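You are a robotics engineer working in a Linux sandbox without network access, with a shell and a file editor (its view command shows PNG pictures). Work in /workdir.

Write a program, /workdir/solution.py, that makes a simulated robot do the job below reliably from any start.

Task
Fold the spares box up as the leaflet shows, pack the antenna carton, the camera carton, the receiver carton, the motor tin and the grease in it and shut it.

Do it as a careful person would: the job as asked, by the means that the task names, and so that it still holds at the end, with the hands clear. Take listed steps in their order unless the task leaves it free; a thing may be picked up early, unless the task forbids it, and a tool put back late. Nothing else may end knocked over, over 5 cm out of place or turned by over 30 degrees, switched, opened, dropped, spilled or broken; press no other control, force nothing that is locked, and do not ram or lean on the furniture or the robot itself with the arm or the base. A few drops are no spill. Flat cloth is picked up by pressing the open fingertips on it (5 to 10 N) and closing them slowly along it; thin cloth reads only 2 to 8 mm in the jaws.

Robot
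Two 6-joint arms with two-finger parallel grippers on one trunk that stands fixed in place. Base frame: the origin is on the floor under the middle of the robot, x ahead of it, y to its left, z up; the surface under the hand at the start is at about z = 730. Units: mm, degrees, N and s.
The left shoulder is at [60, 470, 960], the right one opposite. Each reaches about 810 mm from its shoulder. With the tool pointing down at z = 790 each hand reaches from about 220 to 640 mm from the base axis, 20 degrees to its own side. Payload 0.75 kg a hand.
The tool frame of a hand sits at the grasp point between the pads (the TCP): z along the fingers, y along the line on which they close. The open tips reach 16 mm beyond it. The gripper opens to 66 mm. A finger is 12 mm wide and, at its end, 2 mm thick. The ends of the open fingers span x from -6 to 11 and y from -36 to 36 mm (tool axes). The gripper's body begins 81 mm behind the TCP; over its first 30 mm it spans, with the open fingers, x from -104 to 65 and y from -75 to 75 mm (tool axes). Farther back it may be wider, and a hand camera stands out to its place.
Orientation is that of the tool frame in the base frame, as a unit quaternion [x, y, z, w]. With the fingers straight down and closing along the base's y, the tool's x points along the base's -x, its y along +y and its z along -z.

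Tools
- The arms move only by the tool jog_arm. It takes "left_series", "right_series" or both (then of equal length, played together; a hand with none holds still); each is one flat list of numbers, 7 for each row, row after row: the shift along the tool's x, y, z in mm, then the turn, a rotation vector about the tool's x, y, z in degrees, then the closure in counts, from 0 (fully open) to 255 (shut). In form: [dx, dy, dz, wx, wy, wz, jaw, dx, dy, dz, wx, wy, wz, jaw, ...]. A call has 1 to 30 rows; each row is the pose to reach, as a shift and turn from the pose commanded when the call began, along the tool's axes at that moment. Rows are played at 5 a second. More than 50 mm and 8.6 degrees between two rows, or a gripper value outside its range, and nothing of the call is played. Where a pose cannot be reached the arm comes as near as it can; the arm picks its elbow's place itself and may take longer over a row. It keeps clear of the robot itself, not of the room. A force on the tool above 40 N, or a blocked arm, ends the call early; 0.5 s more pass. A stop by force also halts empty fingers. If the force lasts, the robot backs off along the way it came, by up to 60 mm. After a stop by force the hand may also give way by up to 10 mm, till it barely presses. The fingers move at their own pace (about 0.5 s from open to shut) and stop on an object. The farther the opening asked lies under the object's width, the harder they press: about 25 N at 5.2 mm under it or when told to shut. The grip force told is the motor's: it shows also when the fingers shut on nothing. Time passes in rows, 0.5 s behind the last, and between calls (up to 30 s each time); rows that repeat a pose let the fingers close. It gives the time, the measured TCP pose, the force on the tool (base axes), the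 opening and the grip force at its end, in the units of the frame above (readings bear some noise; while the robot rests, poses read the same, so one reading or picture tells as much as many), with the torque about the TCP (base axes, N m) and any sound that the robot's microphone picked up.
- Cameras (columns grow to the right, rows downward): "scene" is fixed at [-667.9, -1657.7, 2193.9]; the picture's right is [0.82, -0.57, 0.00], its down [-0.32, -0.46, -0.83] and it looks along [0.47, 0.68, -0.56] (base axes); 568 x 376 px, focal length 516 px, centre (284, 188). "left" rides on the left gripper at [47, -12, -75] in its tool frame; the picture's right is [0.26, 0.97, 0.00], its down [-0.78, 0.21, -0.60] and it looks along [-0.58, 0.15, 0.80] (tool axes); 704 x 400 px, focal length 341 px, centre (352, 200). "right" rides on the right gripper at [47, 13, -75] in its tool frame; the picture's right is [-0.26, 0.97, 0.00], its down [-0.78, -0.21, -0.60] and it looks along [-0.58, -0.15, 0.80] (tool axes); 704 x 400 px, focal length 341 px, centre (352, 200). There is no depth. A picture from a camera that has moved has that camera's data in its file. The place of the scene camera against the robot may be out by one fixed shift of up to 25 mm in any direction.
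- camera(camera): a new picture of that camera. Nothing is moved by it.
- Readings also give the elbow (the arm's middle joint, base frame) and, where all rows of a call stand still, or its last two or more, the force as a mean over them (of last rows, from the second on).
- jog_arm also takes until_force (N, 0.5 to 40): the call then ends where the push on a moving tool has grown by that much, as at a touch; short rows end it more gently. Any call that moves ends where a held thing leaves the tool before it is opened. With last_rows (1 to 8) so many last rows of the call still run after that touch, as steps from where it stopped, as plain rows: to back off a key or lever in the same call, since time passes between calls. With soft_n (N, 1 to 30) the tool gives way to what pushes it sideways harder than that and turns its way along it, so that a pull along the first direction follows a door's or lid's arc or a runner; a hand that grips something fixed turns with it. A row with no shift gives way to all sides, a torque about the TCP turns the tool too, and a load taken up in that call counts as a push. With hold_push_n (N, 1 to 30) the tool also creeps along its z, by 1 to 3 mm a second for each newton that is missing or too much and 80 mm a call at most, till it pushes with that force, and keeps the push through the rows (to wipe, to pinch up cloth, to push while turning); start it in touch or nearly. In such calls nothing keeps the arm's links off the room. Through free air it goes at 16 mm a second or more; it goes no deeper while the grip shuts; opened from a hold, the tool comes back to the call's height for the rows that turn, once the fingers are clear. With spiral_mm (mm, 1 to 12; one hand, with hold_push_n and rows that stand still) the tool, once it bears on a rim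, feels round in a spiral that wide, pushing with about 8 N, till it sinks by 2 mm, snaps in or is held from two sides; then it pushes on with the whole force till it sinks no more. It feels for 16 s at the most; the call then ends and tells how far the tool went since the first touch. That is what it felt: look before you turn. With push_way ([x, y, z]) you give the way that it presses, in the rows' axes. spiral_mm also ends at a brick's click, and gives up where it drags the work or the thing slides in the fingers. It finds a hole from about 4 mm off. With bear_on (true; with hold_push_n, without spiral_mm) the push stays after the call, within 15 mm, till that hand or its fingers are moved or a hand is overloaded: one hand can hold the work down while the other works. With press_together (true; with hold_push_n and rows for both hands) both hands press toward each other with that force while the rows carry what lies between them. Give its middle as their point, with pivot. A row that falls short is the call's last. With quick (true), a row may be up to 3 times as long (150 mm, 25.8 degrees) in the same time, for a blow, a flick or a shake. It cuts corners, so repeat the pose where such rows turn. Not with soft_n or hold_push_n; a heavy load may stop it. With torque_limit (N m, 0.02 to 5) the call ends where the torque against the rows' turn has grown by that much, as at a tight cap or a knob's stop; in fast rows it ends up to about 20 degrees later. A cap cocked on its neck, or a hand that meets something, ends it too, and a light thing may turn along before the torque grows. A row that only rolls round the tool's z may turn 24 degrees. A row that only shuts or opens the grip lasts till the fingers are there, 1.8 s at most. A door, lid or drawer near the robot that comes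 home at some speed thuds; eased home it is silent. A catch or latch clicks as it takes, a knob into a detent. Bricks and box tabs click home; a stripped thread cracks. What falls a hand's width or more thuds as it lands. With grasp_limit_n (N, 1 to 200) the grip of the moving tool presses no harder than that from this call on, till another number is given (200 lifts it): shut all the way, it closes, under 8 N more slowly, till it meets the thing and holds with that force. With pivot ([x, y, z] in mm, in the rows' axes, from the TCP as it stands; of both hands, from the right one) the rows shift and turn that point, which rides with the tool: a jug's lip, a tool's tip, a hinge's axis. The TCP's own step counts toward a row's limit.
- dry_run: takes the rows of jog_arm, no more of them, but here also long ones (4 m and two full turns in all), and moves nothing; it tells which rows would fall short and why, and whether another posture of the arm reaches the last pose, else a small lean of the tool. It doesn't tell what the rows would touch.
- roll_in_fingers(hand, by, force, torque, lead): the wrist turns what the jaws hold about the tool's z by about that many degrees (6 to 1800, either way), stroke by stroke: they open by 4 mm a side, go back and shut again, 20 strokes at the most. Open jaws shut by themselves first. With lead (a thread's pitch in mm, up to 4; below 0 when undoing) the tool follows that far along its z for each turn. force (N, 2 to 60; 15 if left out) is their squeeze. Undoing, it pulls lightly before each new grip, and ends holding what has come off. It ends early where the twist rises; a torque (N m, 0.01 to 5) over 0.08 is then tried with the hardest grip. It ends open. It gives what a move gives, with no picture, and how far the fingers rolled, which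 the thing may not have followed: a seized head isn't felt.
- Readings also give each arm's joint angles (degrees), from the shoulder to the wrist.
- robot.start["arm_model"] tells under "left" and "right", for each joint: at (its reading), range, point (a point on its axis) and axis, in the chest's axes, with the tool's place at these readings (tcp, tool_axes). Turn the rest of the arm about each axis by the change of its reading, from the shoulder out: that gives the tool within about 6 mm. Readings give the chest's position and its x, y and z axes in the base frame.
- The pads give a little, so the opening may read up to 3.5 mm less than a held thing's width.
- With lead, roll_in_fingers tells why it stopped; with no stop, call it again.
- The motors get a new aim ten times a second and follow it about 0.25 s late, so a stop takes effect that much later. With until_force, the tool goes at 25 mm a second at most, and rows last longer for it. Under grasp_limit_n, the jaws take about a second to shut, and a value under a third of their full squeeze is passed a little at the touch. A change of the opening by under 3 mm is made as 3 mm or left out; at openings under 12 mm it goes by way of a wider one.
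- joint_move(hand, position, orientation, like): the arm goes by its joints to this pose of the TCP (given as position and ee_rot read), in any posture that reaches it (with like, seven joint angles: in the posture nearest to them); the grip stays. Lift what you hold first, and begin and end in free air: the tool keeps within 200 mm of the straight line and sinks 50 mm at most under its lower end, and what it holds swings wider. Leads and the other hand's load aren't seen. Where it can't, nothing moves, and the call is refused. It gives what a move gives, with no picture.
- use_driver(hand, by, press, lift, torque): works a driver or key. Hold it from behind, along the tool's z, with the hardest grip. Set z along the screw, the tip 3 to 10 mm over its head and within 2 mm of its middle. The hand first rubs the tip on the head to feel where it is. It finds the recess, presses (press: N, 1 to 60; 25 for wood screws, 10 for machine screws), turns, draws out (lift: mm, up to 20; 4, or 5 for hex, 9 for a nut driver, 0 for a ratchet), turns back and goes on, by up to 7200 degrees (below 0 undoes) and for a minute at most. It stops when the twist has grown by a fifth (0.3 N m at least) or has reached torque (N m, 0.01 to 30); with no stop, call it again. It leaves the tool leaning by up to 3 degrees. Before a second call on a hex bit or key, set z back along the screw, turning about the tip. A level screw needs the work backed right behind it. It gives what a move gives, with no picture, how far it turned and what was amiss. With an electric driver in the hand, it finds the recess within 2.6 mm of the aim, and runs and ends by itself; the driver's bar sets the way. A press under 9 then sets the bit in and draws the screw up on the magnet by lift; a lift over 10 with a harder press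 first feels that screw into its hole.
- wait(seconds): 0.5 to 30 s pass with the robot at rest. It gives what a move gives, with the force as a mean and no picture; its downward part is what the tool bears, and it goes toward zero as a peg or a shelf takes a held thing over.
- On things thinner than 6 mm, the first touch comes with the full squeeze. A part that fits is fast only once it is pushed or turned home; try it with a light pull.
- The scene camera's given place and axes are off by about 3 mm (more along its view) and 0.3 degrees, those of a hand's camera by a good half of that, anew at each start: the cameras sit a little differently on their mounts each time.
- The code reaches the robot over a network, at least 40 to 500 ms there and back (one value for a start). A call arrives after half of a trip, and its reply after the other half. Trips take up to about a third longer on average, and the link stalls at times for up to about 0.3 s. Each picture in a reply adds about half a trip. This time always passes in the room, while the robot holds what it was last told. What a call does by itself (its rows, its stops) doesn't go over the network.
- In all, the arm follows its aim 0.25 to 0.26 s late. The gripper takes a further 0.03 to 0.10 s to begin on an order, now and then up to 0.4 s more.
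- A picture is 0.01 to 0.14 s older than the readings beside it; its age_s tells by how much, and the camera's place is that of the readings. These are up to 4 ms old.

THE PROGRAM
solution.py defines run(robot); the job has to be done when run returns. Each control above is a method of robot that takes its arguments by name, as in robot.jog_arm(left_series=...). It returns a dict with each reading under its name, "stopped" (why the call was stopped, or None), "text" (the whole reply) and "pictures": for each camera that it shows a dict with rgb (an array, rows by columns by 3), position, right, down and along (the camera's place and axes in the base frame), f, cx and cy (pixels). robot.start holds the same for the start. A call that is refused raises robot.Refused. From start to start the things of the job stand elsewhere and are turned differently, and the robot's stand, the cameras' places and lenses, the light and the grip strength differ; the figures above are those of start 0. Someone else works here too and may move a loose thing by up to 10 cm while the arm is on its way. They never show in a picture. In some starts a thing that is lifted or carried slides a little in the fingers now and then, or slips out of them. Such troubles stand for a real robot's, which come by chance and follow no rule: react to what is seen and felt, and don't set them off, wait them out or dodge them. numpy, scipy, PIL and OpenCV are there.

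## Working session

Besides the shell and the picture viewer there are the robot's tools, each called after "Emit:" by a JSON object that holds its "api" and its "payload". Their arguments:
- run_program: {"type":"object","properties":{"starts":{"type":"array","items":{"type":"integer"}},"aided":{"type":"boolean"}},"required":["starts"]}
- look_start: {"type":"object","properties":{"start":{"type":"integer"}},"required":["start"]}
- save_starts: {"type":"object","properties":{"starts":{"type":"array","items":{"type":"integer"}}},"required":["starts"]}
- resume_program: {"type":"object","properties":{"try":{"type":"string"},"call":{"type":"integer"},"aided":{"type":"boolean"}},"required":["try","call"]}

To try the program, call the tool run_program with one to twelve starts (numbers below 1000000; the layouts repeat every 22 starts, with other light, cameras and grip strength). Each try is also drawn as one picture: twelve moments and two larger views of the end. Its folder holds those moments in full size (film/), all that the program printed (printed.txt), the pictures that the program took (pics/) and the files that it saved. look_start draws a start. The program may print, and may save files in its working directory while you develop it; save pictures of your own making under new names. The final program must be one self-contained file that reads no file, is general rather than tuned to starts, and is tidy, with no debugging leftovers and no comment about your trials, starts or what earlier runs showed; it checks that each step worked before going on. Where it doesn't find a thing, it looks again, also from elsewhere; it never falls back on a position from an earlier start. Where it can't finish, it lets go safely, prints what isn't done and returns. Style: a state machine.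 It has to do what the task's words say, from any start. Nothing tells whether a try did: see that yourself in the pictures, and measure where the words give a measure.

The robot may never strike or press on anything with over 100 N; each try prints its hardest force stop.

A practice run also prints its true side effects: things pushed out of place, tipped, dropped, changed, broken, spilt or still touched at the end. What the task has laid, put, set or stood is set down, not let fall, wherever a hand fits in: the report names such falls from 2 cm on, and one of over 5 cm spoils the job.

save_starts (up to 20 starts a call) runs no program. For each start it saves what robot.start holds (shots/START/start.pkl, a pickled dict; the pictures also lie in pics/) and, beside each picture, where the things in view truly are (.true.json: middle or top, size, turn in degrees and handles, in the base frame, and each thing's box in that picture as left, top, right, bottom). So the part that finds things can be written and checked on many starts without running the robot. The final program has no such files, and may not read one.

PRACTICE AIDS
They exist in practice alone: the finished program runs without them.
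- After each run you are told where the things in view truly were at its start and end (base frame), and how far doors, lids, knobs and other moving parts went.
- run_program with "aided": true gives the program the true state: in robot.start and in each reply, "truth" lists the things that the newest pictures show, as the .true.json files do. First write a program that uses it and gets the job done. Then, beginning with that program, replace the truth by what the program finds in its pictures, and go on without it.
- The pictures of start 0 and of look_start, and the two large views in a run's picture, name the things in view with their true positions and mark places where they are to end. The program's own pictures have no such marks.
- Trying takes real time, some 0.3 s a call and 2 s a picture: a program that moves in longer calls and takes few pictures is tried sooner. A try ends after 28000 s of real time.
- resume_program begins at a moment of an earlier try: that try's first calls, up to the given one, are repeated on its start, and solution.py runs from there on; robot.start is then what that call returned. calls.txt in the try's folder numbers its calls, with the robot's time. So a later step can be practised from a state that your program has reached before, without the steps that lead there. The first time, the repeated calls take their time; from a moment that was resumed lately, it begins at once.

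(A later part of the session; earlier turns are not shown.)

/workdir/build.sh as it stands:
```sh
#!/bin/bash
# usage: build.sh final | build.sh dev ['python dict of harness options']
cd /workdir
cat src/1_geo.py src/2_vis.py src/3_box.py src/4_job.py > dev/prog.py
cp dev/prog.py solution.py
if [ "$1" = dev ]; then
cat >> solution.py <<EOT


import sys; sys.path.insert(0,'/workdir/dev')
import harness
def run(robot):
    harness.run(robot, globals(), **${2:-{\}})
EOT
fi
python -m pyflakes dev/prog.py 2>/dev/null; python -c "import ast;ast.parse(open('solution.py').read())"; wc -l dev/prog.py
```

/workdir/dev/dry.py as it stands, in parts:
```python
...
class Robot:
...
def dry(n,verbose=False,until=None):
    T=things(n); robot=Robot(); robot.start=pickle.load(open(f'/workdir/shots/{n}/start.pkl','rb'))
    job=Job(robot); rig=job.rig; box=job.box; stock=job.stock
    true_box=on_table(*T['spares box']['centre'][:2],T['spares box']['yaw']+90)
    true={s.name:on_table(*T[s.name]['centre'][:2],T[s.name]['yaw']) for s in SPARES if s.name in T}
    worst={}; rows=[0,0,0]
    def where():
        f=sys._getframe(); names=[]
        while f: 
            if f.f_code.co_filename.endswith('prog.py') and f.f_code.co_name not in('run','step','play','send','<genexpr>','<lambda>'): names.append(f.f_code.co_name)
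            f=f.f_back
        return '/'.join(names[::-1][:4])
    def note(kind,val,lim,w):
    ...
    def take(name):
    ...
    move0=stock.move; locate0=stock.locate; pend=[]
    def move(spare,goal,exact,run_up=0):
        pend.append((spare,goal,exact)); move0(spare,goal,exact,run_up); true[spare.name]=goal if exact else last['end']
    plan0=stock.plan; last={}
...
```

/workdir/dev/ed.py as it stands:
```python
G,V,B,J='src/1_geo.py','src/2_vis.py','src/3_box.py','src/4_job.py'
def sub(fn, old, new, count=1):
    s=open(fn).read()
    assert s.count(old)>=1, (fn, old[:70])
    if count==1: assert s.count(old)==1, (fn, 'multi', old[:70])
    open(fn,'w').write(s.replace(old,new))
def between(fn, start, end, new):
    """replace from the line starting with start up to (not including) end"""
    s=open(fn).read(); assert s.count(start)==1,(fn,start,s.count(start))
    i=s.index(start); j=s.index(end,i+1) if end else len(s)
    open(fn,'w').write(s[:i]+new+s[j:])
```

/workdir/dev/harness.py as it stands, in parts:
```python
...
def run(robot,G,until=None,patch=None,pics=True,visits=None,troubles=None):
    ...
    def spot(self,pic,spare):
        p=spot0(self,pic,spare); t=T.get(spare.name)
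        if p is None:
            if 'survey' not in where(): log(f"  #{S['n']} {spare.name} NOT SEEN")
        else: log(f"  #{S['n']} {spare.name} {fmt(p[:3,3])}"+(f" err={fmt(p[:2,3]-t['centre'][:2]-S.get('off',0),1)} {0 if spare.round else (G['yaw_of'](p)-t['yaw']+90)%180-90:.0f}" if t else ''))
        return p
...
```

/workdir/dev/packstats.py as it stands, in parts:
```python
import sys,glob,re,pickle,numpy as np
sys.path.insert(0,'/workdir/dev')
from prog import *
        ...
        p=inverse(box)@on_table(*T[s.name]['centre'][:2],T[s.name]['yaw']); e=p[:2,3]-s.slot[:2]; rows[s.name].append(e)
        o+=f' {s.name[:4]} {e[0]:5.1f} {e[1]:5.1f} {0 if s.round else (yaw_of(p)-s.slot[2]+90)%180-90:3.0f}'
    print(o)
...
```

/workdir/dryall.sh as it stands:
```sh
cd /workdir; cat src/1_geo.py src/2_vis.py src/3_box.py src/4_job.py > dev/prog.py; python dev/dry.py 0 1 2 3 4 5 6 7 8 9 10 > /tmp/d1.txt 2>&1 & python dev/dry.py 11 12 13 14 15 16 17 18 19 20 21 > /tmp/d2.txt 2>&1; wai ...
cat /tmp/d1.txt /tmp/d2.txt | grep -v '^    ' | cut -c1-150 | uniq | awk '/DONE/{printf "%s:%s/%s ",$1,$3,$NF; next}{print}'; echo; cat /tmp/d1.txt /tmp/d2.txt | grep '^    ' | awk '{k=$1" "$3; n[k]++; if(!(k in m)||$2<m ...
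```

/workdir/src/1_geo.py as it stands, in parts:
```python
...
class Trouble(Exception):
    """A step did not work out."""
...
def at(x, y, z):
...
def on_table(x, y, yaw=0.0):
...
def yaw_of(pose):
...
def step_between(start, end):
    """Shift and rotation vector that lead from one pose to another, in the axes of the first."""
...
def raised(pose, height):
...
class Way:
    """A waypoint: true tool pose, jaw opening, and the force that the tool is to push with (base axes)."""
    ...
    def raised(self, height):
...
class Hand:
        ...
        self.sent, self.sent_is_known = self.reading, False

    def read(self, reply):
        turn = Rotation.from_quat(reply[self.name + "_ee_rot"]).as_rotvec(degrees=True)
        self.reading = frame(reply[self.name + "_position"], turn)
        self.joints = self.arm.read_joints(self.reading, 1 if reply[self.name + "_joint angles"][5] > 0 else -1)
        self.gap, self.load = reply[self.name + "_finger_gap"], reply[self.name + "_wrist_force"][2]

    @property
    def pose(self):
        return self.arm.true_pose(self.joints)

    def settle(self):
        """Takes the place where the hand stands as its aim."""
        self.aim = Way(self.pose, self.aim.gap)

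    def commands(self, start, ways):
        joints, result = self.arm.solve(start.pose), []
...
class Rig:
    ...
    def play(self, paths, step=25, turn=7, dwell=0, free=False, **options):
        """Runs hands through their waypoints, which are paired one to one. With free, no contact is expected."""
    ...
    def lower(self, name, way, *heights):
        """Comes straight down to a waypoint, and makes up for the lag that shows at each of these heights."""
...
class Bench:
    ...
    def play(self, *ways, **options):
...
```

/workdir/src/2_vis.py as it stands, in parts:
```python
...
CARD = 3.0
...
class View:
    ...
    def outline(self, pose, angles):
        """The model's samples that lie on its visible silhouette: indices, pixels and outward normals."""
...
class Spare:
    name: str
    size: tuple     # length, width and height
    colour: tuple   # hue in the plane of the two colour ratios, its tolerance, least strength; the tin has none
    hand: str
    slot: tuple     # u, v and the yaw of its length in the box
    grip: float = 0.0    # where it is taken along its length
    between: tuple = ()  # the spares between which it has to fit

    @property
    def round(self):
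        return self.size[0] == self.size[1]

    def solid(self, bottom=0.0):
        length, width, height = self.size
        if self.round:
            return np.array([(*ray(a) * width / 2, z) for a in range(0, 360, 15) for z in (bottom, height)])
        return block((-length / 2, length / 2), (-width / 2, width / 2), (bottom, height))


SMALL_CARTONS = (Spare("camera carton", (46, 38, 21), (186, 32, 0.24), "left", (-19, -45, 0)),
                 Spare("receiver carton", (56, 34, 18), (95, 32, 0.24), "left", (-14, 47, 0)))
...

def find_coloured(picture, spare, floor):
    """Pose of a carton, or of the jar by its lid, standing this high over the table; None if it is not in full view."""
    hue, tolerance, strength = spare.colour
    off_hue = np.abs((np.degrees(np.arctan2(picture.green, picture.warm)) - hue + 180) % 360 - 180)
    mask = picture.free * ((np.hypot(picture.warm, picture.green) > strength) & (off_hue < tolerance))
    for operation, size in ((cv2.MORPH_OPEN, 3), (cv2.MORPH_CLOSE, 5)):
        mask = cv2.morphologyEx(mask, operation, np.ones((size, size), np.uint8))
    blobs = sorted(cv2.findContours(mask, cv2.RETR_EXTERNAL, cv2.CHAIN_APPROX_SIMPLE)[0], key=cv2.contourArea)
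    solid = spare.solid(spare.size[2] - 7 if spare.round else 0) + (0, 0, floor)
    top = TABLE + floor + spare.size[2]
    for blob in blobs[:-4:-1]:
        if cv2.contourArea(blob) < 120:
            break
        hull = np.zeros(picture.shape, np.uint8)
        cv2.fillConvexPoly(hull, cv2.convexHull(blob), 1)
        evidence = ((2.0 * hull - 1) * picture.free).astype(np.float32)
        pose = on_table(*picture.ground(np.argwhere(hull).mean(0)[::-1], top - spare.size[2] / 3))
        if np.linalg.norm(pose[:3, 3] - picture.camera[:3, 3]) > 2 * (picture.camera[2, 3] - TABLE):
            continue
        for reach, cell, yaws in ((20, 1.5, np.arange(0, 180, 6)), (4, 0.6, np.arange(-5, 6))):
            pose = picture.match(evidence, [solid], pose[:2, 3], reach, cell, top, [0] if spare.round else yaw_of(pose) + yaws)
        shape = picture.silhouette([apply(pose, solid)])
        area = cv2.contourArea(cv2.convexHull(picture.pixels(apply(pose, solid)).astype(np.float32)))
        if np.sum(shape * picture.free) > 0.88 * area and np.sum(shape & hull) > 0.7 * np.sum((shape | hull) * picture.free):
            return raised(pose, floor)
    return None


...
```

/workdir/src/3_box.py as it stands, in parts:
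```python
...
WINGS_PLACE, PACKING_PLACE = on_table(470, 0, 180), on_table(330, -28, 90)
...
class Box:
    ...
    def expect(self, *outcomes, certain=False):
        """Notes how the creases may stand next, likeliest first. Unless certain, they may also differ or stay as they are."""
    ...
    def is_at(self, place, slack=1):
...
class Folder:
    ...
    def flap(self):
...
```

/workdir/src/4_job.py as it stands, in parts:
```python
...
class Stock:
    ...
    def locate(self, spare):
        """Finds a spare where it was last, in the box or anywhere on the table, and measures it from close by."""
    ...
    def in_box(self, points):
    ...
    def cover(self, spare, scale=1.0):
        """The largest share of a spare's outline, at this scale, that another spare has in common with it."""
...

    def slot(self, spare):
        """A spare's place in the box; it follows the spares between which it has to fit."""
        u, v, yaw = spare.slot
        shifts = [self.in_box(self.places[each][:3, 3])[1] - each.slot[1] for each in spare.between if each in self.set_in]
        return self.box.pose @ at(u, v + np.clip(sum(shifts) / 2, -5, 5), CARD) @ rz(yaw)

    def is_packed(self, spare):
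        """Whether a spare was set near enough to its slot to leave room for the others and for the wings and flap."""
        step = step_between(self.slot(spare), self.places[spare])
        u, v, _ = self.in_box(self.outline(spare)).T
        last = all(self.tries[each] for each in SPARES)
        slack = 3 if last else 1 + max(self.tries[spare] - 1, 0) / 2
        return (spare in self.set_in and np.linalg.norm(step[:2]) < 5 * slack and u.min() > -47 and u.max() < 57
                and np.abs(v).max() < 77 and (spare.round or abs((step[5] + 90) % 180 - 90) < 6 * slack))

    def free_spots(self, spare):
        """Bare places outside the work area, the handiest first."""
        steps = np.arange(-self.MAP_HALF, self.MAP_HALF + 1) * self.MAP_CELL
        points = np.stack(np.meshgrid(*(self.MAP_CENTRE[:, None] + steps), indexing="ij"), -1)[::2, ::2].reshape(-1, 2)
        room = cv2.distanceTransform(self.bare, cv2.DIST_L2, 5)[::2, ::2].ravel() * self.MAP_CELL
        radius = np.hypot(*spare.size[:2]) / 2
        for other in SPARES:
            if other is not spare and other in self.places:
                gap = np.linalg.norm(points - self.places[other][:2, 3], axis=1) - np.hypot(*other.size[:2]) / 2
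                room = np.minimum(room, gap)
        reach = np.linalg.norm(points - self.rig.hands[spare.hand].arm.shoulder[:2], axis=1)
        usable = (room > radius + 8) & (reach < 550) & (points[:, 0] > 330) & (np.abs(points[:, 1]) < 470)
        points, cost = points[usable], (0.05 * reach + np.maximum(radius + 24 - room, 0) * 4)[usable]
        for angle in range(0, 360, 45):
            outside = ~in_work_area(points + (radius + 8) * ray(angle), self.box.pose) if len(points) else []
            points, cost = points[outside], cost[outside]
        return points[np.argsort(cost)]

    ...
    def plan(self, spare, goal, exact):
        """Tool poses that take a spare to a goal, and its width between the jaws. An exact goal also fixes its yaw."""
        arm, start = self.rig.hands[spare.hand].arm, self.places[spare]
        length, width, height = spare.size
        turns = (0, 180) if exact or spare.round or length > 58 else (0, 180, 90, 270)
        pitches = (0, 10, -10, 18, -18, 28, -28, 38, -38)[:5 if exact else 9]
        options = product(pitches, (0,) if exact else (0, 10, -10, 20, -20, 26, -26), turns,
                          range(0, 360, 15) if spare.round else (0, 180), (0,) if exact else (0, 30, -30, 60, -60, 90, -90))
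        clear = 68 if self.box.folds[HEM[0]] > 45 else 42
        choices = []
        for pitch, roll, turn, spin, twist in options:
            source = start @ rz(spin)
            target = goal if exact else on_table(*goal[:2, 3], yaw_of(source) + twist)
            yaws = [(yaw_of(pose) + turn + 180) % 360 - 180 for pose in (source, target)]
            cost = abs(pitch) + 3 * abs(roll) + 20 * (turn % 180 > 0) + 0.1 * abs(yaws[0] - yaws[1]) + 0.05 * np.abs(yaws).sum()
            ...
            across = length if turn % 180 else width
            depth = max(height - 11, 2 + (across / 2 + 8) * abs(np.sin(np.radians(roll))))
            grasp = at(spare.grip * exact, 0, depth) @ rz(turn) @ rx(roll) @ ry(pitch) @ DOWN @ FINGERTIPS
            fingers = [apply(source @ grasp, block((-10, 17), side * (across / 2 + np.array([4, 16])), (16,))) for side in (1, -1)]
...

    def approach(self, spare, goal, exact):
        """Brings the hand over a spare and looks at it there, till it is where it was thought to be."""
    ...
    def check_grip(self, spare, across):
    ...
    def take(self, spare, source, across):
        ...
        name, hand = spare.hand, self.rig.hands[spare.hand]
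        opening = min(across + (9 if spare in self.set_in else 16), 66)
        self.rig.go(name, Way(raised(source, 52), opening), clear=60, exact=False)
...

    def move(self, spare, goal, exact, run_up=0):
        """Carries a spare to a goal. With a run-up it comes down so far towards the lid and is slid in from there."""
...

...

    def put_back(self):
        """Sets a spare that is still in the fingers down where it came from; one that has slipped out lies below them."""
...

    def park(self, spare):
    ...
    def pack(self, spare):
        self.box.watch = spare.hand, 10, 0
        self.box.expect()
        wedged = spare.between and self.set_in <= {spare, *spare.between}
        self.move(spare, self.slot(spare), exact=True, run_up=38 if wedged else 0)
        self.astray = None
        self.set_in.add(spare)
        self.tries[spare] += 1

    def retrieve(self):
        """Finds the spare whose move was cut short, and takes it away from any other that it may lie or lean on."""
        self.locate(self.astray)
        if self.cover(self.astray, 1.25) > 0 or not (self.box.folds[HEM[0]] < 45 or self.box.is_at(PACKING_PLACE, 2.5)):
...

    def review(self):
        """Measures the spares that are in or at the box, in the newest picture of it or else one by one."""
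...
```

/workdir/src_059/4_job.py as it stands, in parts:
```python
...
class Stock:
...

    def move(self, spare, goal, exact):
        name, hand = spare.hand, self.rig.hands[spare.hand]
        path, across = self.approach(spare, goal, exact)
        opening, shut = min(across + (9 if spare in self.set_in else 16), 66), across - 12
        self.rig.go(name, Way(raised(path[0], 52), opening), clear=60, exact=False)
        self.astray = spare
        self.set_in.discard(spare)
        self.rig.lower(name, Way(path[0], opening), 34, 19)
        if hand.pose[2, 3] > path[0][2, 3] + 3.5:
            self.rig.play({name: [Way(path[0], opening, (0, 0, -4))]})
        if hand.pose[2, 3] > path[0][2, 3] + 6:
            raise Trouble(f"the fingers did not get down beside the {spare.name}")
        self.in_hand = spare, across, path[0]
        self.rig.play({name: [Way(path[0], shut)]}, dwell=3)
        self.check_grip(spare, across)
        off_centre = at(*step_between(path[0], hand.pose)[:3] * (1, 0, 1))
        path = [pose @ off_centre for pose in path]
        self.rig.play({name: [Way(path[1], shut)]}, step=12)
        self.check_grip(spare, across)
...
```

```bash
cd /workdir && cat > /tmp/e.py <<'EOF'
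import sys; sys.path.insert(0,'/workdir/dev')
from ed import *
between(J,'    def retrieve(self):','    def review(self):','''    def retrieve(self, make_room=False):
        """Finds the spare whose move was cut short. It is parked to make room, or if it may lie or lean on another."""
        self.locate(self.astray)
        if make_room or self.cover(self.astray, 1.25) > 0:
            self.park(self.astray)
        self.astray = None

''')
sub(J,'''            box.expect()
            stock.retrieve()
''','''            box.expect()
            stock.retrieve(make_room=not box.is_at(PACKING_PLACE, 2.5))
''')
EOF
python /tmp/e.py; sleep 420; cat /tmp/bash_jobs.1000/5da3f56d8bb4/stdout
```

```text
2
4.4 1 ant[ 5. -6.  0.] cam[-24.  41.   0.] rec[-17. -47.   0.] tin[ 25.  40. 164.] gre[ 33. -47. 180.]
4.4 1 ant[ 3. 53. -0.] cam[-25.   6.   0.] rec[-17. -47.   0.] tin[ 25.   6. 135.] gre[ 33. -47.  -0.]
3.8 1 ant[  3. -53.   0.] cam[-27.  43.  -0.] rec[24. 43.  0.] tin[21. -6. 70.] gre[-26. -11.   0.]
3.8 0 ant[-23. -25.  90.] cam[ 21. -47.  -0.] rec[24.  2. -0.] tin[-13.  48.  90.] gre[ 33.  47. 180.]
3.8 0 ant[38. 25. 90.] cam[-19. -47.  -0.] rec[-11.   2.   0.] tin[-11.  47.  94.] gre[ 30. -49. 180.]
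3.8 0 ant[-23.  25.  90.] cam[22.  0.  0.] rec[22. 48.  0.] tin[-12. -48.  96.] gre[ 33. -48.  -0.]
3.7 1 ant[ 3. 53.  0.] cam[-27. -38.   0.] rec[ 24. -46.   0.] tin[32.  6. 24.] gre[-19.  14.  90.]
3.7 1 ant[  3. -55.  -0.] cam[30. 44.  0.] rec[ 32. -11.  90.] tin[-20.  35.  15.] gre[-16. -15.  90.]
3.3 0 ant[ 3. 54.  0.] cam[-17.  15.  90.] rec[ 20. -42.  90.] tin[-23. -43. 180.] gre[34. 10. 95.]
3.3 0 ant[  3. -55.   0.] cam[-16.  47.  90.] rec[ 30. -12.  90.] tin[-18.  -9.  -0.] gre[29. 45. 25.]
3.0 1 ant[ 5. -1.  0.] cam[ 33. -45.  -0.] rec[-18.  43.  90.] tin[28. 44. -0.] gre[-16. -45.  70.]
2.8 0 ant[  3. -52.  -0.] cam[30. 47.  0.] rec[-20.  38.  90.] tin[ 32.  -7. 143.] gre[-19. -15.  90.]
2.8 1 ant[ 4. 54. -5.] cam[-14.  17.  87.] rec[-17. -39.  97.] tin[ 29. -45. 180.] gre[ 33.   6. 142.]
2.5 1 ant[5. 3. 7.] cam[-26. -45.   0.] rec[ 24. -42.  -0.] tin[-21.  45. 180.] gre[ 27.  48. 180.]
```

```bash
cd /workdir && cat > /tmp/e.py <<'EOF'
import sys; sys.path.insert(0,'/workdir/dev')
from ed import *
between(J,'    def move(self, spare, goal, exact, run_up=0):','    def put_back(self):','''    def move(self, spare, goal, exact):
        name, hand = spare.hand, self.rig.hands[spare.hand]
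        path, across = self.approach(spare, goal, exact)
        self.take(spare, path[0], across)
        off_centre = at(*step_between(path[0], hand.pose)[:3] * (1, 0, 1))
        path, shut = [pose @ off_centre for pose in path], across - 12
        self.rig.play({name: [Way(path[1], shut)]}, step=12)
        self.check_grip(spare, across)
        self.rig.play({name: [Way(pose, shut) for pose in path[2:-1]]}, step=22, turn=8, free=True)
        self.check_grip(spare, across)
        self.rig.lower(name, Way(raised(path[-1], -0.5), shut), *((54, 40, 27) if exact else (20,)))
        self.check_grip(spare, across)
        if hand.pose[2, 3] > path[-1][2, 3] + (6 if exact else 14):
            raise Trouble(f"the {spare.name} came down on something")
        self.in_hand, self.places[spare] = None, goal
        self.rig.play({name: [Way(path[-1], across + 5)] * 3 + [Way(raised(path[-1], 70), across + 5)]}, step=10)

''')
sub(J,'''        wedged = spare.between and self.set_in <= {spare, *spare.between}
        self.move(spare, self.slot(spare), exact=True, run_up=38 if wedged else 0)
        self.astray = None
        self.set_in.add(spare)
        self.tries[spare] += 1
''','''        self.tries[spare] += 1
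        self.move(spare, self.slot(spare), exact=True)
        self.astray = None
        self.set_in.add(spare)
''')
between(J,'    def slot(self, spare):','    def free_spots(self','''    def slot(self, spare):
        """A spare's place in the box; it gives way by half to where its neighbours have come to stand."""
        shifts = [sum(self.in_box(self.places[each][:3, 3])[axis] - each.slot[axis] for each in neighbours if each in self.set_in)
                  for axis, neighbours in enumerate((spare.behind, spare.beside))]
        return self.box.pose @ at(*spare.slot + np.clip(np.divide(shifts, 2), -4, 4), CARD)

    def is_packed(self, spare):
        """Whether a spare was set near enough to its slot to leave room for the others and for the wings and flap."""
        step = step_between(self.slot(spare), self.places[spare])
        u, v, _ = self.in_box(self.outline(spare)).T
        slack = 3 if self.tries[SPARES[-1]] else 1 + max(self.tries[spare] - 1, 0) / 2
        return (spare in self.set_in and (np.abs(step[:2]) < (5 * slack, 4.5 * slack)).all()
                and u.min() > -47 - slack / 2 and u.max() < 61 and np.abs(v).max() < 73
                and (spare.round or abs((step[5] + 90) % 180 - 90) < 5 * slack))

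''')
sub(J,'at(spare.grip * exact, 0, depth)','at(0, 0, depth)')
sub(J,'(9 if spare in self.set_in else 16)','(8 if spare in self.set_in else 16)')
between(V,'    size: tuple ','    @property\n    def round','''    size: tuple    # length, width between the jaws, and height
    colour: tuple  # hue in the plane of the two colour ratios, its tolerance, least strength; the tin has none
    hand: str
    slot: tuple    # u and v in the box, where its length runs along u
    behind: tuple = ()  # its neighbours there along u
    beside: tuple = ()  # and along v

''')
between(V,'SMALL_CARTONS = ','def find_coloured','''ANTENNA = Spare("antenna carton", (92, 24, 20), (-22, 11, 0.62), "right", (5, 53))
CAMERA = Spare("camera carton", (38, 46, 21), (186, 32, 0.24), "left", (-25, -42))
RECEIVER = Spare("receiver carton", (56, 34, 18), (95, 32, 0.24), "left", (-16, 11), beside=(ANTENNA, CAMERA))
TIN = Spare("motor tin", (46, 46, 22), None, "right", (25, -42), behind=(CAMERA,))
GREASE = Spare("grease", (36, 36, 20), (21, 7, 0.7), "right", (38, 11), behind=(RECEIVER,), beside=(ANTENNA, TIN))
SPARES = ANTENNA, CAMERA, RECEIVER, TIN, GREASE


''')
EOF
python /tmp/e.py; python - <<'EOF'
s=open('/workdir/dev/dry.py').read()
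s=s.replace("""    def move(spare,goal,exact,run_up=0):
        pend.append((spare,goal,exact)); move0(spare,goal,exact,run_up); true[spare.name]=goal if exact else last['end']""","""    def move(spare,goal,exact):
        pend.append((spare,goal,exact)); move0(spare,goal,exact); true[spare.name]=last['end']""")
s=s.replace("true={s.name:on_table(*T[s.name]['centre'][:2],T[s.name]['yaw'])","true={s.name:on_table(*T[s.name]['centre'][:2],T[s.name]['yaw']+90*(s is CAMERA))")
open('/workdir/dev/dry.py','w').write(s)
s=open('/workdir/dev/harness.py').read()
s=s.replace("(G['yaw_of'](p)-t['yaw']+90)%180-90","(G['yaw_of'](p)-t['yaw']+90+90*(spare.size[0]<spare.size[1]))%180-90")
open('/workdir/dev/harness.py','w').write(s)
s=open('/workdir/dev/packstats.py').read()
s=s.replace("(yaw_of(p)-s.slot[2]+90)%180-90","(yaw_of(p)+90+90*(s is CAMERA))%180-90")
open('/workdir/dev/packstats.py','w').write(s)
EOF
./build.sh dev "dict(visits=14,troubles=4)" && time SLIP=1 ./dryall.sh
```

```text
1782 dev/prog.py
0:4/1440 1:5/1457 2:5/1462 3:3/1408 4:5/1461 5:3/1410 6:5/1458 7:4/1428 8:6/1484 9:4/1431 10:4/1425 11:5/1457 12:5/1459 13:6/1492 14:5/1459 15:5/1464 16:4/1432 17:5/1464 18:5/1459 19:4/1432 20:4/1436 21:5/1466 
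hh ears/ear 11 x22
hh ears/flatten_back_ear 12 x22
hh hem/lock_hem/insist/insist 9 x22
hh wings/wing/pry/go 16 x1
hh wings/wing/sweep/press 14 x22
margin calibrate/calibrate/look 3 x1
margin clear/park/move 4 x5
margin clear/park/move/lower 4 x3
margin clear/park/move/take 4 x6
margin pack/pack/move/take 6 x2
margin park/move 4 x3
margin park/move/lower 4 x3
table shut/shut/go/go 7 x22
real	4m53.869s
user	9m18.440s
sys	0m0.494s
```

```bash
cd /workdir; ls; cat build.sh; wc -l src/*.py; head -c 600 solution.py; tail -20 solution.py
```

```text
build.sh
dev
dryall.sh
pics
runs
shots
solution.py
src
src_058
src_059
src_065
start0
tr.sh
#!/bin/bash
# usage: build.sh final | build.sh dev ['python dict of harness options']
cd /workdir
cat src/1_geo.py src/2_vis.py src/3_box.py src/4_job.py > dev/prog.py
cp dev/prog.py solution.py
if [ "$1" = dev ]; then
cat >> solution.py <<EOT


import sys; sys.path.insert(0,'/workdir/dev')
import harness
def run(robot):
    harness.run(robot, globals(), **${2:-{\}})
EOT
fi
python -m pyflakes dev/prog.py 2>/dev/null; python -c "import ast;ast.parse(open('solution.py').read())"; wc -l dev/prog.py
  448 src/1_geo.py
  402 src/2_vis.py
  491 src/3_box.py
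  441 src/4_job.py
 1782 total
"""Folds the spares box, packs the five spares in it and shuts it.

The hand cameras first measure the flat card from several postures, which calibrates both arms. After that every
move is planned in the box's own frame (u towards the lid, v to its left, z up from the table) and is checked by
fitting a hinged model of the card to a new picture. Units are mm, degrees and N.
"""
from collections import Counter, namedtuple
from dataclasses import dataclass
from enum import Enum
from itertools import product

import cv2
import numpy as np
from scipy.spatial.transform import Rotation

TABLE = 730.0    def run(self):
        while self.state is not State.DONE:
            if self.visits[self.state] >= self.VISITS or self.troubles[self.state] >= self.TROUBLES:
                states = list(State)
                print("Not done: " + "; ".join(state.value for state in states[states.index(self.state):-1]))
                break
            self.step()
        else:
            print("The box is folded, packed and shut.")
        self.recover()


def run(robot):
    Job(robot).run()


import sys; sys.path.insert(0,'/workdir/dev')
import harness
def run(robot):
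    harness.run(robot, globals(), **dict(visits=14,troubles=4))
```

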